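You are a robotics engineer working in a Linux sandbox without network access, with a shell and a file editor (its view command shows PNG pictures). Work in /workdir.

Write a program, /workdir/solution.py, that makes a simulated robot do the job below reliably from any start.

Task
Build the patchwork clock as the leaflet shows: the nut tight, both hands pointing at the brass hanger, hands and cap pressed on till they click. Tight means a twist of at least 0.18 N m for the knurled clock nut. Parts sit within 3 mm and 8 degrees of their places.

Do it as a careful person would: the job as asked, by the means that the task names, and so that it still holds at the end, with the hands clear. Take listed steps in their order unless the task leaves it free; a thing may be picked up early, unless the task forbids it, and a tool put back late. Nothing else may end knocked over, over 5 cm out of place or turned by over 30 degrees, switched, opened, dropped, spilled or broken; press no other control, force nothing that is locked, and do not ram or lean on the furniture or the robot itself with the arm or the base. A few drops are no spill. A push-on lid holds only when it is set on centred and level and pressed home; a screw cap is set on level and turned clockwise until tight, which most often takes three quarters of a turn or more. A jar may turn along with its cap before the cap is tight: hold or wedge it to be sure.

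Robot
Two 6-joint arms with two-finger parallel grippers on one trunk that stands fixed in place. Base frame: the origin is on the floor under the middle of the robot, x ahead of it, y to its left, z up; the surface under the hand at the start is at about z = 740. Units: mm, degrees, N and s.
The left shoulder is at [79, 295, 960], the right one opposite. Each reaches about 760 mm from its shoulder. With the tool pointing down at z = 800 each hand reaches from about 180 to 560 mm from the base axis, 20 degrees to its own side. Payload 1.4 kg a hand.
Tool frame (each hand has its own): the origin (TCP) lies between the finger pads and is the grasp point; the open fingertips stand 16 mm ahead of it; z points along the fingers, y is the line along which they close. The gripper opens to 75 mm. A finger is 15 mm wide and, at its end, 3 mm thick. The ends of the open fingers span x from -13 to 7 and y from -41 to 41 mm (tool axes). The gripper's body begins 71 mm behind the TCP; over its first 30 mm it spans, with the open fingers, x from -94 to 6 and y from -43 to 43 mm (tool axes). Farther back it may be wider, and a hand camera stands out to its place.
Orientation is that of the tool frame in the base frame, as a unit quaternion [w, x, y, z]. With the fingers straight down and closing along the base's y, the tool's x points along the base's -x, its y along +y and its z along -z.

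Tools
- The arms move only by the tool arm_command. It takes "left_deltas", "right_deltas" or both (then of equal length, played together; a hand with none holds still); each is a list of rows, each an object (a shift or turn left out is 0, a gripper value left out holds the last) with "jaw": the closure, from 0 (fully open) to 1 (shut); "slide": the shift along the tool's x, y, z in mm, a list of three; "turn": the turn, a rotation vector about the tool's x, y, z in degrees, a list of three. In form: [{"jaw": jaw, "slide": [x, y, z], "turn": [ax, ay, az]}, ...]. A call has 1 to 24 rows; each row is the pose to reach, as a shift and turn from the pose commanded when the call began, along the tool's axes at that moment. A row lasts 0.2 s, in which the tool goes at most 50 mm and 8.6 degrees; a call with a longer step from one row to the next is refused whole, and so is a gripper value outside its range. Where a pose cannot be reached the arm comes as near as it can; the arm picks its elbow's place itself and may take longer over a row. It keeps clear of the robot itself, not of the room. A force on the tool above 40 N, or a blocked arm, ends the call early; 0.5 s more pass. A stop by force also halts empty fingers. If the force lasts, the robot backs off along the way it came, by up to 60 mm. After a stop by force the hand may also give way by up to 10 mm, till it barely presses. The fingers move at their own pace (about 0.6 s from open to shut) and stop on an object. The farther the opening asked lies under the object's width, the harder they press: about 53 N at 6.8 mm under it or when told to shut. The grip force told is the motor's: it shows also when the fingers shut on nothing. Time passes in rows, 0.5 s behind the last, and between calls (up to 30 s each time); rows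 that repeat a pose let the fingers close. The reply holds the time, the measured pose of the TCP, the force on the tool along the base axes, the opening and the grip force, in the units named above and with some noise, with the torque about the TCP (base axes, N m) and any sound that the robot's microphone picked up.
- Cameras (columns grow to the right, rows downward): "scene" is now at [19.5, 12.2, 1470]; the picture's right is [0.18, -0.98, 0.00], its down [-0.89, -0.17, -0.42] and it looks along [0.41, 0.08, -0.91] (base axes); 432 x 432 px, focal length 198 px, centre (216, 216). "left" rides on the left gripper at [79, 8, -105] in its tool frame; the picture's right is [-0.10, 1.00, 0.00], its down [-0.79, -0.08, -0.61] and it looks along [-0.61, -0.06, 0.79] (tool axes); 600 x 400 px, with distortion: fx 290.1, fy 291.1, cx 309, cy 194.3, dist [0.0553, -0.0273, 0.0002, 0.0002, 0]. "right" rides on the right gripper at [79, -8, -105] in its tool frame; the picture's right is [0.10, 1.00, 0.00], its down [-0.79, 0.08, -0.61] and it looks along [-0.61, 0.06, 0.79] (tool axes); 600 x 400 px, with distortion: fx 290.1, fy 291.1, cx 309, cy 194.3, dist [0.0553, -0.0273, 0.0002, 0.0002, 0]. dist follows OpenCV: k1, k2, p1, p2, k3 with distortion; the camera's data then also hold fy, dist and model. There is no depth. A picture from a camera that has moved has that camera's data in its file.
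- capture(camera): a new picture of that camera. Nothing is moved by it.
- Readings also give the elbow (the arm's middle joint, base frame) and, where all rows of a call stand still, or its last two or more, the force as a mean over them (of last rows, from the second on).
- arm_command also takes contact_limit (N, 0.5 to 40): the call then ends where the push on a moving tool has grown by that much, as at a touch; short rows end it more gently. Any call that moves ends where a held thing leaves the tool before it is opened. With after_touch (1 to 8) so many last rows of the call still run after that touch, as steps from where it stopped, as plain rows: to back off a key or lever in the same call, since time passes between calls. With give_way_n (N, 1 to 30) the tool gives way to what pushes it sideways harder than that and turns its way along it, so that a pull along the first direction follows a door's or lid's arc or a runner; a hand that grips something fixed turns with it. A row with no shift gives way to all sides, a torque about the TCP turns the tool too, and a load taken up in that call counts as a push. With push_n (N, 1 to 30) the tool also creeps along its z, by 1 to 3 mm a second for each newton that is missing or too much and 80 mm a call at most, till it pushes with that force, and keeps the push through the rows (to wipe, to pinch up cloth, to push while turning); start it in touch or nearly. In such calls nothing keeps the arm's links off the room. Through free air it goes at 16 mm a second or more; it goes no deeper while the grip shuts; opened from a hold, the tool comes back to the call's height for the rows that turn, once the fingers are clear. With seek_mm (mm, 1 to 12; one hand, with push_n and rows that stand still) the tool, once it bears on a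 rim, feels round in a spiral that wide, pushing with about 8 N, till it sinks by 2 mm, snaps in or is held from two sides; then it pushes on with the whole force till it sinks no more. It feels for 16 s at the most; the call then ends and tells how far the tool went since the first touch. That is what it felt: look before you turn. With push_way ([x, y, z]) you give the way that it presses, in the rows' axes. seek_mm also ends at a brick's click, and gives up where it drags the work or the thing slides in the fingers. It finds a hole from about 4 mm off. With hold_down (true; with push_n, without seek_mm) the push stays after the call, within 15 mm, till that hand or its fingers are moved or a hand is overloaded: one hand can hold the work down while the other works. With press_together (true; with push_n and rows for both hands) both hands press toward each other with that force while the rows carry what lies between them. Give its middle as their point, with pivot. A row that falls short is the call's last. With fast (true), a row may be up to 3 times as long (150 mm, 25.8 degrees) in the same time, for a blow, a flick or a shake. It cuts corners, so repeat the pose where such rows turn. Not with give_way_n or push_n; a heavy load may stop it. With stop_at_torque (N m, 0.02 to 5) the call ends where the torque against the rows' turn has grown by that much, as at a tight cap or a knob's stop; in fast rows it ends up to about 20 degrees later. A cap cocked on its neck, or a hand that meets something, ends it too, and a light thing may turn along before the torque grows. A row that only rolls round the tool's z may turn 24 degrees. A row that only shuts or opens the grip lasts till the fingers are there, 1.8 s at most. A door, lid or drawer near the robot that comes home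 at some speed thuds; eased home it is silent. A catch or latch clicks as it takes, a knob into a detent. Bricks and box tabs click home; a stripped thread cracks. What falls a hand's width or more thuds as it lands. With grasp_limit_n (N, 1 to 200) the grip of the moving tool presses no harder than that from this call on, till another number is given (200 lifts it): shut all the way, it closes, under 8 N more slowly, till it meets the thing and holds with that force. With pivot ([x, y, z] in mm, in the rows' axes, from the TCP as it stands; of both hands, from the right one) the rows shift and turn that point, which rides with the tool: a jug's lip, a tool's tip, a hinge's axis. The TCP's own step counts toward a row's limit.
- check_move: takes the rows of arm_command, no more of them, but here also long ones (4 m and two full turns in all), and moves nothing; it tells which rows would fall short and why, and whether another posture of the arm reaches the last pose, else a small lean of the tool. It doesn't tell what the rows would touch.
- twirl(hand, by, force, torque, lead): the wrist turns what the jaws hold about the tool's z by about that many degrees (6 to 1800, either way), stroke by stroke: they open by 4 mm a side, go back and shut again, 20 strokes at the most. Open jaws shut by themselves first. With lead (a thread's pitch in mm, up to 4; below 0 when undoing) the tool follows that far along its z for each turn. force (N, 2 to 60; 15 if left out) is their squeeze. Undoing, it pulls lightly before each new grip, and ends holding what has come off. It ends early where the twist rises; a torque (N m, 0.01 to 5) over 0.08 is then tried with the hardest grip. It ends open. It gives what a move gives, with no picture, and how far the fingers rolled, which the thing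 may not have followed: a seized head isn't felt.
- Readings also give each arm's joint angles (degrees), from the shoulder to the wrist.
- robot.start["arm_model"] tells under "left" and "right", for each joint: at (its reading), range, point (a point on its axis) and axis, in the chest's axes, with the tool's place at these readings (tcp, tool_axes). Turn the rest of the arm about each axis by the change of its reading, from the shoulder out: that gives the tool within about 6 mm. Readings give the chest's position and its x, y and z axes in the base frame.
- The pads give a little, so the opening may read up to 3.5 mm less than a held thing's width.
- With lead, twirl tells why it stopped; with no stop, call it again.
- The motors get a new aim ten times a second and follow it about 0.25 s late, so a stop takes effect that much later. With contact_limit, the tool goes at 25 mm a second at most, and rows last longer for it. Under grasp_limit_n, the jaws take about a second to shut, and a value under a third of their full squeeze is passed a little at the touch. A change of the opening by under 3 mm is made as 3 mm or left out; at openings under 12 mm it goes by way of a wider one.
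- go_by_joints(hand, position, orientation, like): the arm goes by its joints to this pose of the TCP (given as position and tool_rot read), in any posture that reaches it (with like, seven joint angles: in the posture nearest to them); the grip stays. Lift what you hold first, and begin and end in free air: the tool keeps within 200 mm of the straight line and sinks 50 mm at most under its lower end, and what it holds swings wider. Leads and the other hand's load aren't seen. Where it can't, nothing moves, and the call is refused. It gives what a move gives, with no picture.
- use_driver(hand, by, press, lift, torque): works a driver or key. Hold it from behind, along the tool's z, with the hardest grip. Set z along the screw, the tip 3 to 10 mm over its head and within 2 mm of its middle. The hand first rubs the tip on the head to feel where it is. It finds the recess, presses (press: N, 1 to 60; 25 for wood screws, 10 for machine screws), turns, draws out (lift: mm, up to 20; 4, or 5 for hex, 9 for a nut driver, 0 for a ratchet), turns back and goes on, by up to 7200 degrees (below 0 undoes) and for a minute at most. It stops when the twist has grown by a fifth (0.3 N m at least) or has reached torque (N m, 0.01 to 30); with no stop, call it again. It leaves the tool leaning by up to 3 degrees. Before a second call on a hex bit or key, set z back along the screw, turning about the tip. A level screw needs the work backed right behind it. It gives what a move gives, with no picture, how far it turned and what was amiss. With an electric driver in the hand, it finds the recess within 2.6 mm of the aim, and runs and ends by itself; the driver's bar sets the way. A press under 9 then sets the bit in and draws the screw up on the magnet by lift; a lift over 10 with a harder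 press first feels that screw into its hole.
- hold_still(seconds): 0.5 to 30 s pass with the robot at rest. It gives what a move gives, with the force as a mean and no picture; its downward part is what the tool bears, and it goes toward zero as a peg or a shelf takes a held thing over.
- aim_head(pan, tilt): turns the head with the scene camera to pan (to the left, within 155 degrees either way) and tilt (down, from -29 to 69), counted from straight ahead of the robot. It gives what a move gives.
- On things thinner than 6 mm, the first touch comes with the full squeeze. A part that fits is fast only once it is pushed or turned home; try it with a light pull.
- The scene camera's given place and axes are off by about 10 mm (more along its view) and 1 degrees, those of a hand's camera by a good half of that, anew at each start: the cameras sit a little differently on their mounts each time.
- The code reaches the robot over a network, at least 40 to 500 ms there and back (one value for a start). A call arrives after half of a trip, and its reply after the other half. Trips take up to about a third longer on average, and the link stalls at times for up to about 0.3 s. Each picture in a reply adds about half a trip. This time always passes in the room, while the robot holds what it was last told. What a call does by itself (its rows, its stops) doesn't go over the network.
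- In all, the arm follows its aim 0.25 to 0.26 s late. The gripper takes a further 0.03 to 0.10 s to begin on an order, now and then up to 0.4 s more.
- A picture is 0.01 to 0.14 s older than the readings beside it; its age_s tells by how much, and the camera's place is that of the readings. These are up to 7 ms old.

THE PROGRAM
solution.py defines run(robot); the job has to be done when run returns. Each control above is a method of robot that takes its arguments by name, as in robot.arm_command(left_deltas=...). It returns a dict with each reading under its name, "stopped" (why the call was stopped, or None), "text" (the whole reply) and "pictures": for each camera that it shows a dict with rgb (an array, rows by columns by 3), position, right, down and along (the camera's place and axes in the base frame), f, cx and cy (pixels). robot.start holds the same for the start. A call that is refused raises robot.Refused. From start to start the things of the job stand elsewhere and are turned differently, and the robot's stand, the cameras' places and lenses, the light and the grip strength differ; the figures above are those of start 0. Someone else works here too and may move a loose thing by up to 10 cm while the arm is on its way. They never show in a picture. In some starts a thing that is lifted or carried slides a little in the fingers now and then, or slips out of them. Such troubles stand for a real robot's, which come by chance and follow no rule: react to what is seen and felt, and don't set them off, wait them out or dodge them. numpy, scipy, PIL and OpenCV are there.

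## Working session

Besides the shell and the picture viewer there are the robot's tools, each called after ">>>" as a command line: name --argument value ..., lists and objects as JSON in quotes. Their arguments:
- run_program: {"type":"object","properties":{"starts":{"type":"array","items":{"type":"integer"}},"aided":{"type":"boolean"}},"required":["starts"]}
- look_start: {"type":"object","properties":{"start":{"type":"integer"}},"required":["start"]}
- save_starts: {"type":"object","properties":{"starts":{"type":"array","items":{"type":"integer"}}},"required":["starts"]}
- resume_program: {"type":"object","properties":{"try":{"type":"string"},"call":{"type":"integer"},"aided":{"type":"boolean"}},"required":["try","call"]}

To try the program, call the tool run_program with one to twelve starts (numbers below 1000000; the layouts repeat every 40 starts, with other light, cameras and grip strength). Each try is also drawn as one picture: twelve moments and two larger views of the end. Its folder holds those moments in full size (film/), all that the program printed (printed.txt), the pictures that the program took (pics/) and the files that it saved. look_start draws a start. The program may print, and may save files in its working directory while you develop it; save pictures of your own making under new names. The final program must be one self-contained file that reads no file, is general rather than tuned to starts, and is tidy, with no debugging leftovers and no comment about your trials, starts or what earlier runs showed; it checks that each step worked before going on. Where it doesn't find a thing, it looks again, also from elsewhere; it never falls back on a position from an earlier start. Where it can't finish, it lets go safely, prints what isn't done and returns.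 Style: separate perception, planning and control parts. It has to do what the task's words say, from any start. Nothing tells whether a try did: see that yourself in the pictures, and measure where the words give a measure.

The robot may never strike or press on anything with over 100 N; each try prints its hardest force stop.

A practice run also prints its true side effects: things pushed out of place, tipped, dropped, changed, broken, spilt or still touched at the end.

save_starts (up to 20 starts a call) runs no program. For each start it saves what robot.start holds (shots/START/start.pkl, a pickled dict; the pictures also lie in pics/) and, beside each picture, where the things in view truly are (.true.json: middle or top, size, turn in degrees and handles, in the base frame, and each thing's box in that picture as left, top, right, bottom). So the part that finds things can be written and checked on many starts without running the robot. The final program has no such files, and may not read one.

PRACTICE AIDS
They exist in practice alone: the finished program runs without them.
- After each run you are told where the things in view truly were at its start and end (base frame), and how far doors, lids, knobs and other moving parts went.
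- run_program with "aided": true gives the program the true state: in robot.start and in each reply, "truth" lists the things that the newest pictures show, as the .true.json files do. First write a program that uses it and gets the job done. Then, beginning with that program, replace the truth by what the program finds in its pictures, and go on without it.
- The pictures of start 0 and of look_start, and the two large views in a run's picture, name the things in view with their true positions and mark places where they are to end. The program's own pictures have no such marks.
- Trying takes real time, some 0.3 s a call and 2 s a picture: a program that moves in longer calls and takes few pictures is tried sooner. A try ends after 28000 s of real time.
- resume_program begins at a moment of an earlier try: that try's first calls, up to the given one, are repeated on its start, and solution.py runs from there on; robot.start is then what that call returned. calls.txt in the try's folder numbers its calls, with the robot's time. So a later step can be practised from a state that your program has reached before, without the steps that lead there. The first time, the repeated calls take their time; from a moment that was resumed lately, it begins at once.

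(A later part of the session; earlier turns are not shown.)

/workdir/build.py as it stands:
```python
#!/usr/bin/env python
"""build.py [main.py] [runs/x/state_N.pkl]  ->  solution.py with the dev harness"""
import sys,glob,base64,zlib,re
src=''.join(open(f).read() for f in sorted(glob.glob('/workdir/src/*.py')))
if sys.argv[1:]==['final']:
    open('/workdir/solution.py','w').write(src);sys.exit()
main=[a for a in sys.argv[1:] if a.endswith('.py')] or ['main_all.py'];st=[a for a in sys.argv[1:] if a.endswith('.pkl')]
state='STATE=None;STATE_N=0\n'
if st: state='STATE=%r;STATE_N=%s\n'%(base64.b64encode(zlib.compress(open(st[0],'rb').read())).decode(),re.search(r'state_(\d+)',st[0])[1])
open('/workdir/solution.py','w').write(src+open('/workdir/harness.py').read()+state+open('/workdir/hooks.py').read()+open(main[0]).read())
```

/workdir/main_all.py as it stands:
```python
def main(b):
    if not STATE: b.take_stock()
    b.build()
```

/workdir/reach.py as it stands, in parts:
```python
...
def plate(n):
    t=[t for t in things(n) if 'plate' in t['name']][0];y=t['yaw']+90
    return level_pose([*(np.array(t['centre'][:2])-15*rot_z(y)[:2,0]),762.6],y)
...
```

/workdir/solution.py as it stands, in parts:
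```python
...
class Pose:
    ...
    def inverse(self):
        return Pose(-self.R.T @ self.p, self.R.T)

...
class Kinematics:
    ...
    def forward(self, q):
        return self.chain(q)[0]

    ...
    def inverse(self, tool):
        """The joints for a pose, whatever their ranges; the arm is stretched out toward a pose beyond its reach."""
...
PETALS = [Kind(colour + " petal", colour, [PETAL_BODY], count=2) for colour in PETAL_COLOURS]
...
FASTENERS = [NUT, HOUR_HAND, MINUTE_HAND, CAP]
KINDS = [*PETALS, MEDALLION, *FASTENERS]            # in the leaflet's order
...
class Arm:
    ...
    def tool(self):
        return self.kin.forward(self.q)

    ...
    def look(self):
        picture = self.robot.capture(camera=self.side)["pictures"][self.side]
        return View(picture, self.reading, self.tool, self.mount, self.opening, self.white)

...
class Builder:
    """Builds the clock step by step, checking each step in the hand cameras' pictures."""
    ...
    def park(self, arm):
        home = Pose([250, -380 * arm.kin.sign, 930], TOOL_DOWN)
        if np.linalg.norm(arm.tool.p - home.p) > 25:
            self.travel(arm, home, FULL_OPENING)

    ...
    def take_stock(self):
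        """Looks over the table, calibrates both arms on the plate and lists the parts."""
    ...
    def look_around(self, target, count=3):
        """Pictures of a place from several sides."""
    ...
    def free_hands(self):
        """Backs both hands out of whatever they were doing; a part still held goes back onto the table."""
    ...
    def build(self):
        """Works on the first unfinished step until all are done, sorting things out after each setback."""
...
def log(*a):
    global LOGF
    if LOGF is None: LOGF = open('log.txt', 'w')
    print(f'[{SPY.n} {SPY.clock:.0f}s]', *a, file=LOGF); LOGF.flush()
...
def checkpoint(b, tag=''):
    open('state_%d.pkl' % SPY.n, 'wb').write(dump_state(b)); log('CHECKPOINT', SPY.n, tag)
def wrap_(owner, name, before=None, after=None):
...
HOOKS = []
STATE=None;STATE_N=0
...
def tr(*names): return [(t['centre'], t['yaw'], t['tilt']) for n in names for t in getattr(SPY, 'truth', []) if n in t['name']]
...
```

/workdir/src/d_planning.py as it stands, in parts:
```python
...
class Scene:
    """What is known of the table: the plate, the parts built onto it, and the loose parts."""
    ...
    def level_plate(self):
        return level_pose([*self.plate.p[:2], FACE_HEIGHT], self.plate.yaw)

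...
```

```bash
cd /workdir && cat > main4.py <<'E'
LIMIT = 600
def QUICK(b): return b.arms[0].robot.start['left_position'][0] in (332.3, 287.8, 329.4, 319.4, 345.6)
def hooks2():
    wrap_('Arm', 'press', None, lambda r, c, a, p, f, *x, **k: log('PRESS', f[2], 'F', a.force, 'T', a.torque, 'at', B.scene.plate.inverse()(a.tool(p)), 'lead', a.kin.forward(a.command).p - a.kin.forward(a.reading).p))
    wrap_('Builder', 'tighten', lambda b: checkpoint(b, 'tighten'))
    wrap_('Builder', 'press_on', lambda b, k: checkpoint(b, 'press_on ' + k.name))
    wrap_('Builder', 'snug_up', None, lambda r, c, b, a, m: log('SNUG', r, '%.2f' % a.twist_felt))
    wrap_('Builder', 'calibrate', None, lambda r, c, b, v: log('CALIBRATE', r))
HOOKS.append(hooks2)
_enter = Builder.enter
def enter(b, mouth, point, clearance, span):
    last = b.hold.kind in FASTENERS[1:] and clearance < 0.5
    b.STROKES = 5 if last else 24
    try: _enter(b, mouth, point, clearance, span); log('ENTERED', mouth.p)
    except Trouble as e:
        if not last or 'go in' not in str(e): raise
        log('NOT ENTERED', mouth.p)
Builder.enter = enter
_ptc = Builder.push_till_click
def ptc(b, arm, point):
    r = _ptc(b, arm, point); arm.look(); log('PUSHED', r, tr('plate', 'hand', 'cap')); return r
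Builder.push_till_click = ptc
_po = Builder.press_on
def po(b, kind):
    try: _po(b, kind)
    finally: b.scene.fast.add(kind)
Builder.press_on = po
def main(b):
    if not STATE: b.take_stock()
    skip = PETALS[1:] if QUICK(b) else KINDS[6:]
    Scene.unfinished = lambda s, f=Scene.unfinished: [k for k in f(s) if k not in skip]
    try: b.build()
    except Trouble as e: print('gave up', e); b.free_hands()
    b.look_around(b.scene.level_plate.p, 2)
    for a in b.arms: b.park(a)
E
./build.py main4.py && python -c "
import solution" && grep -n "def screens" -A3 src/d_planning.py
```

```text
71:    def screens(self, plate, kind, pose, eye):
72-        """The solids on a plate that may hide from an eye some of a part in this pose."""
73-        level = plate.inverse()(pose.p)[2]
74-        if not kind.is_petal:
```

>>> run_program --starts '[0,1,2,3,4,5,6,8,9,10,11,17]' --aided true

```text
start 0: the program ran to its end; ended at 1335 s after 601 calls; force stops 0; side effects: none; picture: runs/034_start0/film.png
truly, at the start (base frame, mm): clock back plate middle [495.0, 125.0, 777.0], turned -90.0 degrees; red fabric petal middle [473.0, -235.0, 746.0], turned 21.0 degrees; yellow fabric petal middle [568.0, 270.0, 746.0], turned -33.0 degrees; green fabric petal middle [341.0, -296.0, 746.0], turned -148.0 degrees; blue fabric petal middle [540.0, 477.0, 746.0], turned -69.0 degrees; purple fabric petal middle [323.0, 296.0, 746.0], turned 106.0 degrees; pink fabric petal middle [436.0, -70.0, 746.0], turned 123.0 degrees; red fabric petal middle [322.0, 221.0, 746.0], turned -127.0 degrees; yellow fabric petal middle [652.0, -73.0, 746.0], turned 39.0 degrees; green fabric petal middle [412.0, 595.0, 746.0], turned -116.0 degrees; blue fabric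 petal middle [540.0, -56.0, 746.0], turned 114.0 degrees; purple fabric petal middle [323.0, 113.0, 746.0], turned 41.0 degrees; pink fabric petal middle [376.0, 450.0, 746.0], turned 78.0 degrees; centre medallion middle [412.0, 297.0, 744.0], turned 159.0 degrees; knurled clock nut middle [438.0, 379.0, 744.0], turned -96.0 degrees; short hour hand middle [352.0, -95.0, 743.0], turned 95.0 degrees
truly, at the end (base frame, mm): clock back plate middle [391.0, -102.0, 777.0], turned 95.0 degrees; red fabric petal middle [353.0, -106.0, 770.0], turned 94.0 degrees; yellow fabric petal middle [568.0, 270.0, 746.0], turned -33.0 degrees; green fabric petal middle [341.0, -296.0, 746.0], turned -148.0 degrees; purple fabric petal middle [323.0, 296.0, 746.0], turned 106.0 degrees; red fabric petal middle [458.0, -95.0, 770.0], turned -85.0 degrees; yellow fabric petal middle [652.0, -73.0, 746.0], turned 39.0 degrees; blue fabric petal middle [541.0, -57.0, 746.0], turned 115.0 degrees; purple fabric petal middle [323.0, 113.0, 746.0], turned 41.0 degrees; pink fabric petal middle [376.0, 450.0, 746.0], turned 78.0 degrees; centre medallion middle [406.0, -100.0, 780.0], turned 153.0 degrees; knurled clock nut middle [406.0, -100.0, 788.0], turned 3.0 degrees; short hour hand middle [385.0, -102.0, 797.0], turned 94.0 degrees; long minute hand middle [443.0, -336.0, 743.0], turned -87.0 degrees; clock shaft cap middle [601.0, -362.0, 745.0], turned 134.0 degrees; clock leaflet middle [836.0, 167.0, 873.0], turned -92.0 degrees
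the fingers missed the nut; trying again
the left arm stopped: stopped in row 5 (left hand): the arm was blocked; the commanded pose is now the measured one; trying again
the left arm stopped: stopped in row 5 (left hand): the arm was blocked; the commanded pose is now the measured one; trying again
the plate is nowhere to be seen; trying again
the plate is nowhere to be seen; trying again
the plate is nowhere to be seen; trying again
  File "solution.py", line 2368, in w
    try: r = f(*a, **k)
             ~^^^^^^^^^
  File "solution.py", line 1723, in travel
    arm.follow(air_path(self.scene, arm, tool, load), jaw=jaw)
    ~~~~~~~~~~^^^^^^^^^^^^^^^^^^^^^^^^^^^^^^^^^^^^^^^^^^^^^^^^
  File "solution.py", line 1535, in follow
    self.send(commands + commands[-1:] * rest, jaw)
    ~~~~~~~~~^^^^^^^^^^^^^^^^^^^^^^^^^^^^^^^^^^^^^^
  File "solution.py", line 1489, in send
    reply = self.robot.arm_command(**{self.side + "_deltas": deltas}, **options)
  File "solution.py", line 2327, in call
    if s.n > s.limit: raise RuntimeError('call limit')
                      ^^^^^^^^^^^^^^^^^^^^^^^^^^^^^^^^
RuntimeError: call limit

calls 601 clock 1335.1 cpu 70

start 1: the program ran to its end; ended at 1079 s after 468 calls; force stops 9, the hardest at 45 N; side effects: dp nut is still touched; dp hour is still touched; picture: runs/034_start1/film.png
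truly, at the start (base frame, mm): clock back plate middle [395.0, -10.0, 777.0], turned -88.0 degrees; red fabric petal middle [419.0, -387.0, 746.0], turned -46.0 degrees; yellow fabric petal middle [472.0, 415.0, 746.0], turned 127.0 degrees; green fabric petal middle [359.0, -171.0, 746.0], turned 41.0 degrees; blue fabric petal middle [515.0, 256.0, 746.0], turned 93.0 degrees; purple fabric petal middle [271.0, 368.0, 746.0], turned 167.0 degrees; pink fabric petal middle [429.0, -507.0, 746.0], turned 28.0 degrees; red fabric petal middle [363.0, 263.0, 746.0], turned -18.0 degrees; yellow fabric petal middle [534.0, -374.0, 746.0], turned 90.0 degrees; green fabric petal middle [222.0, 59.0, 746.0], turned -166.0 degrees; blue fabric petal middle [563.0, -151.0, 746.0], turned -88.0 degrees; purple fabric petal middle [487.0, -197.0, 746.0], turned -180.0 degrees; pink fabric petal middle [375.0, 176.0, 746.0], turned -58.0 degrees; centre medallion middle [496.0, 145.0, 744.0], turned 25.0 degrees; knurled clock nut middle [335.0, 333.0, 744.0], turned -125.0 degrees; short hour hand middle [285.0, -357.0, 743.0], turned 128.0 degrees
truly, at the end (base frame, mm): clock back plate middle [319.0, -351.0, 785.0], turned 128.0 degrees; red fabric petal middle [373.0, -310.0, 778.0], turned -54.0 degrees; yellow fabric petal middle [472.0, 415.0, 746.0], turned 127.0 degrees; green fabric petal middle [309.0, -212.0, 746.0], turned -15.0 degrees; blue fabric petal middle [515.0, 256.0, 746.0], turned 93.0 degrees; purple fabric petal middle [271.0, 368.0, 746.0], turned 167.0 degrees; pink fabric petal middle [429.0, -507.0, 746.0], turned 28.0 degrees; red fabric petal middle [288.0, -375.0, 778.0], turned 128.0 degrees; yellow fabric petal middle [534.0,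 -374.0, 746.0], turned 90.0 degrees; green fabric petal middle [222.0, 59.0, 746.0], turned -166.0 degrees; blue fabric petal middle [563.0, -151.0, 746.0], turned -88.0 degrees; purple fabric petal middle [487.0, -197.0, 746.0], turned -180.0 degrees; pink fabric petal middle [375.0, 176.0, 746.0], turned -58.0 degrees; centre medallion middle [330.0, -341.0, 788.0], turned 159.0 degrees; knurled clock nut middle [330.0, -341.0, 796.0], turned -6.0 degrees; short hour hand middle [313.0, -353.0, 805.0], turned 127.0 degrees
he right arm stopped: stopped in row 5 (right hand): the arm was blocked; the commanded pose is now the measured one; trying again
the right arm stopped: stopped in row 18 (right hand): the force on the tool passed its limit at 42 N (the readings are from after the stop); the commanded pose is now the measured one; trying again
the right arm stopped: stopped in row 12 (right hand): the force on the tool passed its limit at 42 N (the readings are from after the stop); the commanded pose is now the measured one; trying again
the right arm stopped: stopped in row 11 (right hand): the force on the tool passed its limit at 43 N (the readings are from after the stop); the commanded pose is now the measured one; trying again
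the right arm stopped: stopped in row 10 (right hand): the force on the tool passed its limit at 44 N (the readings are from after the stop); the commanded pose is now the measured one; trying again
the right arm stopped: stopped in row 10 (right hand): the force on the tool passed its limit at 45 N (the readings are from after the stop); the commanded pose is now the measured one; trying again
the right arm stopped: stopped in row 10 (right hand): the force on the tool passed its limit at 42 N (the readings are from after the stop); the commanded pose is now the measured one; trying again
the right arm stopped: stopped in row 6 (right hand): the force on the tool passed its limit at 40 N (the readings are from after the stop); the commanded pose is now the measured one; trying again
the right arm stopped: stopped in row 10 (right hand): the force on the tool passed its limit at 44 N (the readings are from after the stop); the commanded pose is now the measured one; trying again
gave up there is no headway with the hour hand
)
    ~~~~~~~~~~~^^^^^^^^^^^^^^^^^^^^^^^^^^^^^^^^^^^^^^^^^^^^^^^^^^^^^^^^^^^
                 for share in np.linspace(0, 1, count + 1)[1:]], learning=free)
                 ^^^^^^^^^^^^^^^^^^^^^^^^^^^^^^^^^^^^^^^^^^^^^^^^^^^^^^^^^^^^^^
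  File "solution.py", line 1535, in follow
    self.send(commands + commands[-1:] * rest, jaw)
    ~~~~~~~~~^^^^^^^^^^^^^^^^^^^^^^^^^^^^^^^^^^^^^^
  File "solution.py", line 1495, in send
    raise Stopped(f"the {self.side} arm stopped: {reply['stopped']}")
<run_path>.Stopped: the right arm stopped: stopped in row 11 (right hand): the force on the tool passed its limit at 43 N (the readings are from after the stop); the commanded pose is now the measured one

calls 468 clock 1079.2 cpu 50

start 2: the program ran to its end; ended at 1374 s after 601 calls; force stops 0; side effects: dp centre is still touched; picture: runs/034_start2/film.png
truly, at the start (base frame, mm): clock back plate middle [312.0, 87.0, 777.0], turned 87.0 degrees; red fabric petal middle [339.0, -404.0, 746.0], turned -119.0 degrees; yellow fabric petal middle [492.0, 118.0, 746.0], turned -108.0 degrees; green fabric petal middle [250.0, -95.0, 746.0], turned -158.0 degrees; blue fabric petal middle [551.0, 269.0, 746.0], turned 28.0 degrees; purple fabric petal middle [393.0, 250.0, 746.0], turned -106.0 degrees; pink fabric petal middle [551.0, -158.0, 746.0], turned 33.0 degrees; red fabric petal middle [293.0, 226.0, 746.0], turned 88.0 degrees; yellow fabric petal middle [509.0, -332.0, 746.0], turned -61.0 degrees; green fabric petal middle [401.0, 411.0, 746.0], turned -40.0 degrees; blue fabric petal middle [353.0, -122.0, 746.0], turned -100.0 degrees; purple fabric petal middle [596.0, -244.0, 746.0], turned 150.0 degrees; pink fabric petal middle [299.0, 303.0, 746.0], turned -158.0 degrees; centre medallion middle [601.0, 361.0, 744.0], turned -148.0 degrees; knurled clock nut middle [472.0, 22.0, 744.0], turned -178.0 degrees; short hour hand middle [196.0, -247.0, 743.0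], turned 2.0 degrees
truly, at the end (base frame, mm): clock back plate middle [289.0, 137.0, 777.0], turned 89.0 degrees; red fabric petal middle [251.0, 138.0, 770.0], turned 89.0 degrees; yellow fabric petal middle [492.0, 118.0, 746.0], turned -108.0 degrees; green fabric petal middle [250.0, -95.0, 746.0], turned -158.0 degrees; blue fabric petal middle [551.0, 269.0, 746.0], turned 28.0 degrees; purple fabric petal middle [393.0, 250.0, 746.0], turned -106.0 degrees; pink fabric petal middle [551.0, -158.0, 746.0], turned 33.0 degrees; red fabric petal middle [357.0, 136.0, 770.0], turned -91.0 degrees; yellow fabric petal middle [509.0, -332.0, 746.0], turned -61.0 degrees; green fabric petal middle [401.0, 411.0, 746.0], turned -40.0 degrees; blue fabric petal middle [353.0, -122.0, 746.0], turned -100.0 degrees; purple fabric petal middle [596.0, -244.0, 746.0], turned 150.0 degrees; pink fabric petal middle [299.0, 303.0, 746.0], turned -158.0 degrees; centre medallion middle [303.0, 139.0, 798.0], turned -155.0 degrees; knurled clock nut middle [472.0, 22.0, 744.0], turned -178.0 degrees; short hour hand middle [196.0, -247.0, 743.0], turned 2.0 degrees
the medallion does not show in the fingers; trying again
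the medallion does not show in the fingers; trying again
the medallion does not show in the fingers; trying again
the medallion does not go in; trying again
the medallion does not show in the fingers; trying again
the medallion does not show in the fingers; trying again
the medallion does not show in the fingers; trying again
         ~~~~~~^^^^^^^^^^^^^^^^^^^^^^^^^^^^^^^^^^
  File "solution.py", line 2014, in enter
    self.observe()
    ~~~~~~~~~~~~^^
  File "solution.py", line 2368, in w
    try: r = f(*a, **k)
             ~^^^^^^^^^
  File "solution.py", line 1925, in observe
    hold, view = self.hold, self.hold.arm.look()
                            ~~~~~~~~~~~~~~~~~~^^
  File "solution.py", line 1468, in look
    picture = self.robot.capture(camera=self.side)["pictures"][self.side]
              ~~~~~~~~~~~~~~~~~~^^^^^^^^^^^^^^^^^^
  File "solution.py", line 2327, in call
    if s.n > s.limit: raise RuntimeError('call limit')
                      ^^^^^^^^^^^^^^^^^^^^^^^^^^^^^^^^
RuntimeError: call limit

calls 601 clock 1374.4 cpu 160

start 3: the program ran to its end; ended at 1307 s after 601 calls; force stops 0; side effects: dp hour is still touched; picture: runs/034_start3/film.png
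truly, at the start (base frame, mm): clock back plate middle [505.0, 139.0, 777.0], turned -180.0 degrees; red fabric petal middle [260.0, -307.0, 746.0], turned 59.0 degrees; yellow fabric petal middle [466.0, 365.0, 746.0], turned -44.0 degrees; green fabric petal middle [573.0, -105.0, 746.0], turned 151.0 degrees; blue fabric petal middle [387.0, 511.0, 746.0], turned 49.0 degrees; purple fabric petal middle [336.0, 182.0, 746.0], turned -10.0 degrees; pink fabric petal middle [681.0, -188.0, 746.0], turned 46.0 degrees; red fabric petal middle [599.0, 415.0, 746.0], turned 165.0 degrees; yellow fabric petal middle [306.0, -27.0, 746.0], turned -32.0 degrees; green fabric petal middle [588.0, 336.0, 746.0], turned -70.0 degrees; blue fabric petal middle [520.0, -282.0, 746.0], turned 1.0 degrees; purple fabric petal middle [323.0, 89.0, 746.0], turned 38.0 degrees; pink fabric petal middle [273.0, 345.0, 746.0], turned -32.0 degrees; centre medallion middle [362.0, 398.0, 744.0], turned 3.0 degrees; knurled clock nut middle [494.0, 558.0, 744.0], turned -77.0 degrees; short hour hand middle [396.0, -116.0, 743.0], turned 55.0 degrees
truly, at the end (base frame, mm): clock back plate middle [438.0, 111.0, 777.0], turned -176.0 degrees; red fabric petal middle [433.0, 180.0, 770.0], turned 2.0 degrees; yellow fabric petal middle [466.0, 365.0, 746.0], turned -44.0 degrees; green fabric petal middle [573.0, -105.0, 746.0], turned 151.0 degrees; blue fabric petal middle [387.0, 511.0, 746.0], turned 49.0 degrees; purple fabric petal middle [336.0, 182.0, 746.0], turned -10.0 degrees; pink fabric petal middle [681.0, -188.0, 746.0], turned 46.0 degrees; red fabric petal middle [441.0, 73.0, 770.0], turned -178.0 degrees; yellow fabric petal middle [306.0, -27.0, 746.0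], turned -32.0 degrees; green fabric petal middle [588.0, 336.0, 746.0], turned -70.0 degrees; blue fabric petal middle [520.0, -282.0, 746.0], turned 1.0 degrees; purple fabric petal middle [323.0, 89.0, 746.0], turned 38.0 degrees; pink fabric petal middle [273.0, 345.0, 746.0], turned -32.0 degrees; centre medallion middle [437.0, 127.0, 780.0], turned 97.0 degrees; knurled clock nut middle [437.0, 126.0, 788.0], turned -144.0 degrees; short hour hand middle [439.0, 106.0, 799.0], turned -174.0 degrees
the red petal is no longer there; trying again
the left arm stopped: stopped in row 5 (left hand): the arm was blocked; the commanded pose is now the measured one; trying again
 in press
    self.ease_to(self.slack + spring + np.clip(spring, -0.5, 0.5) * [0, 1, 1, 0, 0, 0], rows)
    ~~~~~~~~~~~~^^^^^^^^^^^^^^^^^^^^^^^^^^^^^^^^^^^^^^^^^^^^^^^^^^^^^^^^^^^^^^^^^^^^^^^^^^^^^
  File "solution.py", line 1623, in ease_to
    self.send(list(np.linspace(self.command, goal, rows + 1)[1:]) + [goal] * 2)
    ~~~~~~~~~^^^^^^^^^^^^^^^^^^^^^^^^^^^^^^^^^^^^^^^^^^^^^^^^^^^^^^^^^^^^^^^^^^
  File "solution.py", line 1489, in send
    reply = self.robot.arm_command(**{self.side + "_deltas": deltas}, **options)
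  File "solution.py", line 2327, in call
    if s.n > s.limit: raise RuntimeError('call limit')
                      ^^^^^^^^^^^^^^^^^^^^^^^^^^^^^^^^
RuntimeError: call limit

calls 601 clock 1307.0 cpu 67

start 4: the program ran to its end; ended at 715 s after 280 calls; force stops 0; side effects: none; picture: runs/034_start4/film.png
truly, at the start (base frame, mm): clock back plate middle [396.0, 107.0, 777.0], turned -90.0 degrees; red fabric petal middle [371.0, -37.0, 746.0], turned -151.0 degrees; yellow fabric petal middle [364.0, 436.0, 746.0], turned 110.0 degrees; green fabric petal middle [420.0, -150.0, 746.0], turned 80.0 degrees; blue fabric petal middle [506.0, 465.0, 746.0], turned -28.0 degrees; purple fabric petal middle [525.0, 333.0, 746.0], turned -178.0 degrees; pink fabric petal middle [513.0, -44.0, 746.0], turned -47.0 degrees; red fabric petal middle [214.0, 115.0, 746.0], turned -22.0 degrees; yellow fabric petal middle [551.0, 52.0, 746.0], turned 13.0 degrees; green fabric petal middle [294.0, 353.0, 746.0], turned 99.0 degrees; blue fabric petal middle [561.0, -276.0, 746.0], turned -52.0 degrees; purple fabric petal middle [228.0, -96.0, 746.0], turned -137.0 degrees; pink fabric petal middle [562.0, 160.0, 746.0], turned 2.0 degrees; centre medallion middle [359.0, 536.0, 744.0], turned 122.0 degrees; knurled clock nut middle [364.0, 327.0, 744.0], turned 52.0 degrees; short hour hand middle [353.0, -329.0, 743.0], turned 157.0 degrees
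truly, at the end (base frame, mm): clock back plate middle [391.0, 108.0, 777.0], turned -91.0 degrees; red fabric petal middle [323.0, 109.0, 770.0], turned 89.0 degrees; yellow fabric petal middle [364.0, 436.0, 746.0], turned 110.0 degrees; green fabric petal middle [420.0, -150.0, 746.0], turned 80.0 degrees; blue fabric petal middle [506.0, 465.0, 746.0], turned -28.0 degrees; purple fabric petal middle [525.0, 333.0, 746.0], turned -178.0 degrees; pink fabric petal middle [513.0, -44.0, 746.0], turned -47.0 degrees; red fabric petal middle [214.0, 115.0, 746.0], turned -22.0 degrees; yellow fabric petal middle [551.0, 52.0, 746.0], turned 13.0 degrees; green fabric petal middle [294.0, 353.0, 746.0], turned 99.0 degrees; blue fabric petal middle [561.0, -276.0, 746.0], turned -52.0 degrees; purple fabric petal middle [228.0, -96.0, 746.0], turned -137.0 degrees; pink fabric petal middle [562.0, 160.0, 746.0], turned 2.0 degrees; centre medallion middle [359.0, 536.0, 744.0], turned 122.0 degrees; short hour hand middle [353.0, -329.0, 743.0], turned 157.0 degrees; long minute hand middle [432.0, -358.0, 743.0], turned 178.0 degrees
the red petal is no longer there; trying again
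the red petal is no longer there; trying again
the red petal is no longer there; trying again
the red petal is no longer there; trying again
the red petal is no longer there; trying again
the red petal is no longer there; trying again
the red petal is no longer there; trying again
the red petal is no longer there; trying again
the red petal is no longer there; trying again
the red petal is no longer there; trying again
the red petal is no longer there; trying again
the red petal is no longer there; trying again
the red petal is no longer there; trying again
the red petal is no longer there; trying again
the red petal is no longer there; trying again
the red petal is no longer there; trying again
the red petal is no longer there; trying again
gave up there is no headway with the red petal
calls 280 clock 715.0 cpu 80

start 5: the program ran to its end; ended at 1315 s after 601 calls; force stops 0; side effects: dp petal is still touched; picture: runs/034_start5/film.png
truly, at the start (base frame, mm): clock back plate middle [411.0, 65.0, 777.0], turned -80.0 degrees; red fabric petal middle [440.0, -212.0, 746.0], turned -161.0 degrees; yellow fabric petal middle [589.0, 75.0, 746.0], turned -54.0 degrees; green fabric petal middle [389.0, -134.0, 746.0], turned 91.0 degrees; blue fabric petal middle [531.0, 217.0, 746.0], turned -88.0 degrees; purple fabric petal middle [473.0, 408.0, 746.0], turned 164.0 degrees; pink fabric petal middle [551.0, -100.0, 746.0], turned -16.0 degrees; red fabric petal middle [329.0, 304.0, 746.0], turned -97.0 degrees; yellow fabric petal middle [576.0, -340.0, 746.0], turned -109.0 degrees; green fabric petal middle [640.0, 218.0, 746.0], turned 142.0 degrees; blue fabric petal middle [633.0, -100.0, 746.0], turned -104.0 degrees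; purple fabric petal middle [319.0, -411.0, 746.0], turned -150.0 degrees; pink fabric petal middle [646.0, 427.0, 746.0], turned 6.0 degrees; centre medallion middle [576.0, 312.0, 744.0], turned 132.0 degrees; knurled clock nut middle [618.0, 146.0, 744.0], turned -31.0 degrees; short hour hand middle [467.0, -292.0, 743.0], turned -68.0 degrees
truly, at the end (base frame, mm): clock back plate middle [395.0, 80.0, 777.0], turned -78.0 degrees; red fabric petal middle [432.0, 88.0, 770.0], turned -78.0 degrees; yellow fabric petal middle [330.0, 93.0, 770.0], turned 71.0 degrees; green fabric petal middle [345.0, 117.0, 770.0], turned 43.0 degrees; blue fabric petal middle [370.0, 129.0, 770.0], turned 11.0 degrees; purple fabric petal middle [397.0, 128.0, 770.0], turned -19.0 degrees; pink fabric petal middle [580.0, -27.0, 746.0], turned -14.0 degrees; red fabric petal middle [329.0, 66.0, 770.0], turned 102.0 degrees; yellow fabric petal middle [431.0, 60.0, 770.0], turned -109.0 degrees; green fabric petal middle [416.0, 37.0, 770.0], turned -138.0 degrees; blue fabric petal middle [391.0, 25.0, 770.0], turned -169.0 degrees; purple fabric petal middle [363.0, 26.0, 770.0], turned 162.0 degrees; pink fabric petal middle [420.0, 114.0, 776.0], turned -49.0 degrees; knurled clock nut middle [618.0, 146.0, 744.0], turned -31.0 degrees; short hour hand middle [467.0, -292.0, 743.0], turned -68.0 degrees; long minute hand middle [478.0, -425.0, 743.0], turned -27.0 degrees
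the green petal does not seem to sit on its rib; trying again
the purple petal does not seem to sit on its rib; trying again
         ~~~~~~^^^^^^^^^^^^^^^^^^^^^^^^^^^^^^^^^^
  File "solution.py", line 2014, in enter
    self.observe()
    ~~~~~~~~~~~~^^
  File "solution.py", line 2368, in w
    try: r = f(*a, **k)
             ~^^^^^^^^^
  File "solution.py", line 1925, in observe
    hold, view = self.hold, self.hold.arm.look()
                            ~~~~~~~~~~~~~~~~~~^^
  File "solution.py", line 1468, in look
    picture = self.robot.capture(camera=self.side)["pictures"][self.side]
              ~~~~~~~~~~~~~~~~~~^^^^^^^^^^^^^^^^^^
  File "solution.py", line 2327, in call
    if s.n > s.limit: raise RuntimeError('call limit')
                      ^^^^^^^^^^^^^^^^^^^^^^^^^^^^^^^^
RuntimeError: call limit

calls 601 clock 1314.4 cpu 78

start 6: the program ran to its end; ended at 1528 s after 601 calls; force stops 0; side effects: none; picture: runs/034_start6/film.png
truly, at the start (base frame, mm): clock back plate middle [495.0, 75.0, 777.0], turned -90.0 degrees; red fabric petal middle [616.0, -193.0, 746.0], turned 92.0 degrees; yellow fabric petal middle [444.0, 287.0, 746.0], turned -1.0 degrees; green fabric petal middle [314.0, 49.0, 746.0], turned -43.0 degrees; blue fabric petal middle [625.0, 315.0, 746.0], turned 48.0 degrees; purple fabric petal middle [330.0, 449.0, 746.0], turned -160.0 degrees; pink fabric petal middle [510.0, -100.0, 746.0], turned -36.0 degrees; red fabric petal middle [580.0, 410.0, 746.0], turned 172.0 degrees; green fabric petal middle [377.0, 276.0, 746.0], turned 102.0 degrees; blue fabric petal middle [426.0, -132.0, 746.0], turned -72.0 degrees; purple fabric petal middle [330.0, -116.0, 746.0], turned -15.0 degrees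; pink fabric petal middle [600.0, -87.0, 746.0], turned 173.0 degrees; centre medallion middle [314.0, 356.0, 744.0], turned -17.0 degrees; knurled clock nut middle [418.0, 466.0, 744.0], turned -149.0 degrees; short hour hand middle [328.0, -328.0, 743.0], turned 74.0 degrees; long minute hand middle [447.0, -294.0, 743.0], turned -128.0 degrees
truly, at the end (base frame, mm): clock back plate middle [490.0, 76.0, 777.0], turned -88.0 degrees; red fabric petal middle [528.0, 77.0, 770.0], turned -88.0 degrees; yellow fabric petal middle [427.0, 100.0, 770.0], turned 62.0 degrees; green fabric petal middle [446.0, 121.0, 770.0], turned 32.0 degrees; blue fabric petal middle [473.0, 129.0, 770.0], turned 0.0 degrees; purple fabric petal middle [449.0, 28.0, 770.0], turned 153.0 degrees; pink fabric petal middle [429.0, 47.0, 770.0], turned 123.0 degrees; red fabric petal middle [421.0, 74.0, 770.0], turned 93.0 degrees; yellow fabric petal middle [521.0, 50.0, 770.0], turned -118.0 degrees; green fabric petal middle [503.0, 31.0, 770.0], turned -148.0 degrees; blue fabric petal middle [476.0, 22.0, 770.0], turned -178.0 degrees; purple fabric petal middle [500.0, 123.0, 770.0], turned -28.0 degrees; pink fabric petal middle [600.0, -87.0, 746.0], turned 173.0 degrees; centre medallion middle [314.0, 356.0, 744.0], turned -17.0 degrees; short hour hand middle [328.0, -328.0, 743.0], turned 74.0 degrees; long minute hand middle [447.0, -294.0, 743.0], turned -128.0 degrees
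the green petal does not seem to sit on its rib; trying again
the purple petal does not seem to sit on its rib; trying again
the pink petal does not seem to sit on its rib; trying again
the purple petal has moved; trying again
the purple petal is out of reach; trying again
the purple petal is out of reach; trying again
something is in the way of the left hand; trying again
the red petal has moved; trying again
the red petal is no longer there; trying again
olution.py", line 2368, in w
    try: r = f(*a, **k)
             ~^^^^^^^^^
  File "solution.py", line 1952, in pick
    pose = self.sight_part(arm, part)
  File "solution.py", line 2368, in w
    try: r = f(*a, **k)
             ~^^^^^^^^^
  File "solution.py", line 1883, in sight_part
    view, known = arm.look(), part.pose
                  ~~~~~~~~^^
  File "solution.py", line 1468, in look
    picture = self.robot.capture(camera=self.side)["pictures"][self.side]
              ~~~~~~~~~~~~~~~~~~^^^^^^^^^^^^^^^^^^
  File "solution.py", line 2327, in call
    if s.n > s.limit: raise RuntimeError('call limit')
                      ^^^^^^^^^^^^^^^^^^^^^^^^^^^^^^^^
RuntimeError: call limit

calls 601 clock 1528.0 cpu 96

start 8: the program ran to its end; ended at 1251 s after 601 calls; force stops 0; side effects: none; picture: runs/034_start8/film.png
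truly, at the start (base frame, mm): clock back plate middle [504.0, 95.0, 777.0], turned 5.0 degrees; red fabric petal middle [269.0, -3.0, 746.0], turned -69.0 degrees; yellow fabric petal middle [357.0, 328.0, 746.0], turned 91.0 degrees; green fabric petal middle [336.0, -128.0, 746.0], turned 82.0 degrees; blue fabric petal middle [470.0, 356.0, 746.0], turned 36.0 degrees; purple fabric petal middle [274.0, 259.0, 746.0], turned 45.0 degrees; pink fabric petal middle [564.0, -240.0, 746.0], turned -18.0 degrees; red fabric petal middle [589.0, 395.0, 746.0], turned -34.0 degrees; yellow fabric petal middle [489.0, -111.0, 746.0], turned 141.0 degrees; green fabric petal middle [531.0, 271.0, 746.0], turned -159.0 degrees; blue fabric petal middle [259.0, -99.0, 746.0], turned -159.0 degrees; purple fabric petal middle [345.0, 13.0, 746.0], turned 10.0 degrees; pink fabric petal middle [292.0, 465.0, 746.0], turned 2.0 degrees; centre medallion middle [303.0, 156.0, 744.0], turned 61.0 degrees; knurled clock nut middle [541.0, 479.0, 744.0], turned -166.0 degrees; short hour hand middle [385.0, -260.0, 743.0], turned -131.0 degrees
truly, at the end (base frame, mm): clock back plate middle [475.0, 97.0, 777.0], turned 3.0 degrees; red fabric petal middle [521.0, 111.0, 770.0], turned -57.0 degrees; yellow fabric petal middle [529.0, 85.0, 770.0], turned -87.0 degrees; green fabric petal middle [524.0, 58.0, 770.0], turned -117.0 degrees; blue fabric petal middle [447.0, 127.0, 770.0], turned 33.0 degrees; purple fabric petal middle [478.0, 28.0, 770.0], turned -177.0 degrees; pink fabric petal middle [277.0, -46.0, 746.0], turned 110.0 degrees; red fabric petal middle [431.0, 53.0, 770.0], turned 122.0 degrees; yellow fabric petal middle [423.0, 80.0, 770.0], turned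 92.0 degrees; green fabric petal middle [428.0, 107.0, 770.0], turned 62.0 degrees; blue fabric petal middle [505.0, 37.0, 770.0], turned -148.0 degrees; purple fabric petal middle [473.0, 136.0, 770.0], turned 2.0 degrees; pink fabric petal middle [501.0, 130.0, 770.0], turned -28.0 degrees; centre medallion middle [303.0, 156.0, 744.0], turned 61.0 degrees; knurled clock nut middle [541.0, 479.0, 744.0], turned -166.0 degrees; short hour hand middle [385.0, -260.0, 743.0], turned -131.0 degrees
the green petal does not seem to sit on its rib; trying again
the green petal does not seem to sit on its rib; trying again
  File "solution.py", line 2368, in w
    try: r = f(*a, **k)
             ~^^^^^^^^^
  File "solution.py", line 1723, in travel
    arm.follow(air_path(self.scene, arm, tool, load), jaw=jaw)
    ~~~~~~~~~~^^^^^^^^^^^^^^^^^^^^^^^^^^^^^^^^^^^^^^^^^^^^^^^^
  File "solution.py", line 1535, in follow
    self.send(commands + commands[-1:] * rest, jaw)
    ~~~~~~~~~^^^^^^^^^^^^^^^^^^^^^^^^^^^^^^^^^^^^^^
  File "solution.py", line 1489, in send
    reply = self.robot.arm_command(**{self.side + "_deltas": deltas}, **options)
  File "solution.py", line 2327, in call
    if s.n > s.limit: raise RuntimeError('call limit')
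                      ^^^^^^^^^^^^^^^^^^^^^^^^^^^^^^^^
RuntimeError: call limit

calls 601 clock 1250.7 cpu 68

start 9: the program ran to its end; ended at 1139 s after 601 calls; force stops 0; side effects: none; picture: runs/034_start9/film.png
truly, at the start (base frame, mm): clock back plate middle [409.0, 14.0, 777.0], turned -87.0 degrees; red fabric petal middle [475.0, -311.0, 746.0], turned -77.0 degrees; yellow fabric petal middle [568.0, 201.0, 746.0], turned 52.0 degrees; green fabric petal middle [276.0, -273.0, 746.0], turned -43.0 degrees; blue fabric petal middle [577.0, 113.0, 746.0], turned 25.0 degrees; purple fabric petal middle [381.0, 289.0, 746.0], turned 89.0 degrees; pink fabric petal middle [488.0, -428.0, 746.0], turned -49.0 degrees; red fabric petal middle [251.0, 50.0, 746.0], turned 157.0 degrees; yellow fabric petal middle [373.0, -322.0, 746.0], turned 125.0 degrees; green fabric petal middle [390.0, 166.0, 746.0], turned 19.0 degrees; blue fabric petal middle [586.0, -107.0, 746.0], turned -75.0 degrees; purple fabric petal middle [422.0, -138.0, 746.0], turned 3.0 degrees; pink fabric petal middle [282.0, 260.0, 746.0], turned -24.0 degrees; centre medallion middle [485.0, 357.0, 744.0], turned -87.0 degrees; knurled clock nut middle [623.0, 367.0, 744.0], turned 22.0 degrees; short hour hand middle [277.0, -387.0, 743.0], turned 97.0 degrees
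truly, at the end (base frame, mm): clock back plate middle [398.0, 13.0, 777.0], turned -86.0 degrees; red fabric petal middle [436.0, 16.0, 770.0], turned -88.0 degrees; yellow fabric petal middle [335.0, 36.0, 770.0], turned 64.0 degrees; green fabric petal middle [412.0, -33.0, 770.0], turned -146.0 degrees; blue fabric petal middle [379.0, 65.0, 770.0], turned 4.0 degrees; purple fabric petal middle [381.0, 289.0, 746.0], turned 89.0 degrees; red fabric petal middle [329.0, 8.0, 770.0], turned 95.0 degrees; yellow fabric petal middle [430.0, -12.0, 770.0], turned -116.0 degrees; green fabric petal middle [353.0, 56.0, 770.0], turned 34.0 degrees; blue fabric petal middle [386.0, -42.0, 770.0], turned -175.0 degrees; purple fabric petal middle [422.0, -138.0, 746.0], turned 3.0 degrees; pink fabric petal middle [282.0, 260.0, 746.0], turned -24.0 degrees; centre medallion middle [485.0, 357.0, 744.0], turned -87.0 degrees; knurled clock nut middle [623.0, 367.0, 744.0], turned 22.0 degrees; clock leaflet middle [763.0, -68.0, 873.0], turned -95.0 degrees
the green petal does not seem to sit on its rib; trying again
the blue petal does not go in; trying again
the blue petal does not go in; trying again

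    self.release(6)
    ~~~~~~~~~~~~^^^
  File "solution.py", line 2368, in w
    try: r = f(*a, **k)
             ~^^^^^^^^^
  File "solution.py", line 1986, in release
    hold.arm.rise(HOVER)
    ~~~~~~~~~~~~~^^^^^^^
  File "solution.py", line 1558, in rise
    self.relax()
    ~~~~~~~~~~^^
  File "solution.py", line 1550, in relax
    self.send([self.slack] * 2)
    ~~~~~~~~~^^^^^^^^^^^^^^^^^^
  File "solution.py", line 1489, in send
    reply = self.robot.arm_command(**{self.side + "_deltas": deltas}, **options)
  File "solution.py", line 2327, in call
    if s.n > s.limit: raise RuntimeError('call limit')
                      ^^^^^^^^^^^^^^^^^^^^^^^^^^^^^^^^
RuntimeError: call limit

calls 601 clock 1138.6 cpu 69

start 10: the program ran to its end; ended at 1483 s after 555 calls; force stops 0; side effects: none; picture: runs/034_start10/film.png
truly, at the start (base frame, mm): clock back plate middle [395.0, 25.0, 777.0], turned -90.0 degrees; red fabric petal middle [225.0, -406.0, 746.0], turned -140.0 degrees; yellow fabric petal middle [351.0, 192.0, 746.0], turned 96.0 degrees; green fabric petal middle [236.0, -138.0, 746.0], turned -105.0 degrees; blue fabric petal middle [317.0, 286.0, 746.0], turned -155.0 degrees; purple fabric petal middle [302.0, 388.0, 746.0], turned -136.0 degrees; pink fabric petal middle [547.0, -245.0, 746.0], turned -105.0 degrees; red fabric petal middle [620.0, 390.0, 746.0], turned 139.0 degrees; yellow fabric petal middle [555.0, 84.0, 746.0], turned 61.0 degrees; green fabric petal middle [204.0, 30.0, 746.0], turned -174.0 degrees; blue fabric petal middle [365.0, -174.0, 746.0], turned 11.0 degrees; purple fabric petal middle [358.0, -486.0, 746.0], turned 159.0 degrees; pink fabric petal middle [214.0, 169.0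, 746.0], turned 126.0 degrees; centre medallion middle [473.0, 279.0, 744.0], turned 122.0 degrees; knurled clock nut middle [480.0, 196.0, 744.0], turned -173.0 degrees; short hour hand middle [353.0, -279.0, 743.0], turned -10.0 degrees
truly, at the end (base frame, mm): clock back plate middle [393.0, 24.0, 777.0], turned -90.0 degrees; red fabric petal middle [324.0, 24.0, 770.0], turned 89.0 degrees; yellow fabric petal middle [331.0, 51.0, 770.0], turned 59.0 degrees; green fabric petal middle [404.0, -22.0, 770.0], turned -148.0 degrees; blue fabric petal middle [317.0, 286.0, 746.0], turned -155.0 degrees; purple fabric petal middle [302.0, 388.0, 746.0], turned -136.0 degrees; pink fabric petal middle [547.0, -245.0, 746.0], turned -105.0 degrees; red fabric petal middle [430.0, 24.0, 770.0], turned -90.0 degrees; yellow fabric petal middle [423.0, -2.0, 770.0], turned -120.0 degrees; green fabric petal middle [204.0, 30.0, 746.0], turned -174.0 degrees; blue fabric petal middle [365.0, -174.0, 746.0], turned 11.0 degrees; purple fabric petal middle [358.0, -486.0, 746.0], turned 159.0 degrees; pink fabric petal middle [214.0, 169.0, 746.0], turned 126.0 degrees; centre medallion middle [473.0, 279.0, 744.0], turned 122.0 degrees; short hour hand middle [353.0, -279.0, 743.0], turned -10.0 degrees; long minute hand middle [384.0, -402.0, 743.0], turned -78.0 degrees
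the green petal does not seem to sit on its rib; trying again
the green petal is no longer there; trying again
the green petal is no longer there; trying again
the green petal is no longer there; trying again
the green petal is no longer there; trying again
the green petal is no longer there; trying again
the green petal is no longer there; trying again
the green petal is no longer there; trying again
the green petal is no longer there; trying again
the green petal is no longer there; trying again
the green petal is no longer there; trying again
the green petal is no longer there; trying again
the green petal is no longer there; trying again
the green petal is no longer there; trying again
the green petal is no longer there; trying again
the green petal is no longer there; trying again
the green petal is no longer there; trying again
the green petal is no longer there; trying again
gave up there is no headway with the green petal
calls 555 clock 1482.7 cpu 93

start 11: the program ran to its end; ended at 1376 s after 601 calls; force stops 0; side effects: none; picture: runs/034_start11/film.png
truly, at the start (base frame, mm): clock back plate middle [395.0, 75.0, 777.0], turned -90.0 degrees; red fabric petal middle [466.0, -96.0, 746.0], turned -93.0 degrees; yellow fabric petal middle [409.0, 259.0, 746.0], turned -41.0 degrees; green fabric petal middle [256.0, -383.0, 746.0], turned 151.0 degrees; blue fabric petal middle [237.0, 198.0, 746.0], turned 87.0 degrees; purple fabric petal middle [384.0, 342.0, 746.0], turned -170.0 degrees; pink fabric petal middle [562.0, 213.0, 746.0], turned -19.0 degrees; red fabric petal middle [209.0, 406.0, 746.0], turned 178.0 degrees; yellow fabric petal middle [468.0, -179.0, 746.0], turned -83.0 degrees; green fabric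 petal middle [460.0, 510.0, 746.0], turned 154.0 degrees; blue fabric petal middle [237.0, 70.0, 746.0], turned 31.0 degrees; purple fabric petal middle [286.0, -73.0, 746.0], turned 129.0 degrees; pink fabric petal middle [465.0, 428.0, 746.0], turned 173.0 degrees; centre medallion middle [286.0, 465.0, 744.0], turned 69.0 degrees; knurled clock nut middle [550.0, 422.0, 744.0], turned -139.0 degrees; short hour hand middle [242.0, -213.0, 743.0], turned 30.0 degrees
truly, at the end (base frame, mm): clock back plate middle [392.0, 73.0, 777.0], turned -91.0 degrees; red fabric petal middle [430.0, 73.0, 770.0], turned -90.0 degrees; yellow fabric petal middle [423.0, 46.0, 770.0], turned -121.0 degrees; green fabric petal middle [403.0, 26.0, 770.0], turned -149.0 degrees; blue fabric petal middle [376.0, 19.0, 770.0], turned -179.0 degrees; purple fabric petal middle [350.0, 28.0, 770.0], turned 150.0 degrees; pink fabric petal middle [562.0, 213.0, 746.0], turned -19.0 degrees; red fabric petal middle [324.0, 73.0, 770.0], turned 89.0 degrees; yellow fabric petal middle [331.0, 100.0, 770.0], turned 60.0 degrees; green fabric petal middle [350.0, 120.0, 770.0], turned 29.0 degrees; blue fabric petal middle [377.0, 126.0, 770.0], turned -1.0 degrees; purple fabric petal middle [286.0, -73.0, 746.0], turned 129.0 degrees; centre medallion middle [286.0, 465.0, 744.0], turned 69.0 degrees; short hour hand middle [242.0, -213.0, 743.0], turned 30.0 degrees; long minute hand middle [324.0, -212.0, 743.0], turned -75.0 degrees; clock shaft cap middle [363.0, -295.0, 745.0], turned 143.0 degrees
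the red petal has moved; trying again
the green petal does not seem to sit on its rib; trying again
the purple petal does not seem to sit on its rib; trying again
something is in the way of the right hand; trying again
the blue petal is out of reach; trying again
the green petal has moved; trying again
the green petal has moved; trying again
the green petal is out of reach; trying again
the green petal is out of reach; trying again
the green petal is out of reach; trying again
the green petal is out of reach; trying again
the green petal is out of reach; trying again
the green petal is out of reach; trying again
the green petal is out of reach; trying again
the green petal is out of reach; trying again
  File "solution.py", line 2368, in w
    try: r = f(*a, **k)
             ~^^^^^^^^^
  File "solution.py", line 1723, in travel
    arm.follow(air_path(self.scene, arm, tool, load), jaw=jaw)
    ~~~~~~~~~~^^^^^^^^^^^^^^^^^^^^^^^^^^^^^^^^^^^^^^^^^^^^^^^^
  File "solution.py", line 1535, in follow
    self.send(commands + commands[-1:] * rest, jaw)
    ~~~~~~~~~^^^^^^^^^^^^^^^^^^^^^^^^^^^^^^^^^^^^^^
  File "solution.py", line 1489, in send
    reply = self.robot.arm_command(**{self.side + "_deltas": deltas}, **options)
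  File "solution.py", line 2327, in call
    if s.n > s.limit: raise RuntimeError('call limit')
                      ^^^^^^^^^^^^^^^^^^^^^^^^^^^^^^^^
RuntimeError: call limit

calls 601 clock 1375.7 cpu 115

start 17: the program ran to its end; ended at 1183 s after 601 calls; force stops 0; side effects: dp petal is still touched; picture: runs/034_start17/film.png
truly, at the start (base frame, mm): clock back plate middle [555.0, 135.0, 777.0], turned -176.0 degrees; red fabric petal middle [594.0, -44.0, 746.0], turned 179.0 degrees; yellow fabric petal middle [345.0, 19.0, 746.0], turned -135.0 degrees; green fabric petal middle [432.0, -90.0, 746.0], turned -99.0 degrees; blue fabric petal middle [532.0, 330.0, 746.0], turned 38.0 degrees; purple fabric petal middle [370.0, 324.0, 746.0], turned 70.0 degrees; pink fabric petal middle [370.0, 91.0, 746.0], turned -93.0 degrees; red fabric petal middle [572.0, 443.0, 746.0], turned -13.0 degrees; yellow fabric petal middle [554.0, -159.0, 746.0], turned 86.0 degrees; green fabric petal middle [398.0, 237.0, 746.0], turned -10.0 degrees; blue fabric petal middle [570.0, -310.0, 746.0], turned -84.0 degrees; purple fabric petal middle [439.0, -257.0, 746.0], turned 65.0 degrees; pink fabric petal middle [349.0, 503.0, 746.0], turned 169.0 degrees; centre medallion middle [428.0, 448.0, 744.0], turned -163.0 degrees; knurled clock nut middle [685.0, 306.0, 744.0], turned -154.0 degrees; short hour hand middle [343.0, -143.0, 743.0], turned 10.0 degrees
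truly, at the end (base frame, mm): clock back plate middle [467.0, 171.0, 777.0], turned 178.0 degrees; red fabric petal middle [466.0, 133.0, 770.0], turned 177.0 degrees; yellow fabric petal middle [496.0, 232.0, 770.0], turned -32.0 degrees; green fabric petal middle [420.0, 161.0, 770.0], turned 118.0 degrees; blue fabric petal middle [521.0, 184.0, 770.0], turned -91.0 degrees; purple fabric petal middle [422.0, 214.0, 770.0], turned 58.0 degrees; pink fabric petal middle [442.0, 234.0, 775.0], turned 28.0 degrees; red fabric petal middle [470.0, 240.0, 770.0], turned -2.0 degrees; yellow fabric petal middle [440.0, 141.0, 770.0], turned 148.0 degrees; green fabric petal middle [514.0, 211.0, 770.0], turned -62.0 degrees; blue fabric petal middle [414.0, 188.0, 770.0], turned 88.0 degrees; purple fabric petal middle [513.0, 158.0, 770.0], turned -122.0 degrees; pink fabric petal middle [349.0, 503.0, 746.0], turned 169.0 degrees; centre medallion middle [428.0, 448.0, 744.0], turned -163.0 degrees; knurled clock nut middle [685.0, 306.0, 744.0], turned -154.0 degrees; short hour hand middle [343.0, -143.0, 743.0], turned 10.0 degrees
the green petal does not seem to sit on its rib; trying again
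the blue petal has moved; trying again
the purple petal does not seem to sit on its rib; trying again
", line 1632, in drag
    self.ease_to(self.slack + turns + spring + self.way * (self.friction() + self.lag))
    ~~~~~~~~~~~~^^^^^^^^^^^^^^^^^^^^^^^^^^^^^^^^^^^^^^^^^^^^^^^^^^^^^^^^^^^^^^^^^^^^^^^
  File "solution.py", line 1623, in ease_to
    self.send(list(np.linspace(self.command, goal, rows + 1)[1:]) + [goal] * 2)
    ~~~~~~~~~^^^^^^^^^^^^^^^^^^^^^^^^^^^^^^^^^^^^^^^^^^^^^^^^^^^^^^^^^^^^^^^^^^
  File "solution.py", line 1489, in send
    reply = self.robot.arm_command(**{self.side + "_deltas": deltas}, **options)
  File "solution.py", line 2327, in call
    if s.n > s.limit: raise RuntimeError('call limit')
                      ^^^^^^^^^^^^^^^^^^^^^^^^^^^^^^^^
RuntimeError: call limit

calls 601 clock 1182.6 cpu 68
```

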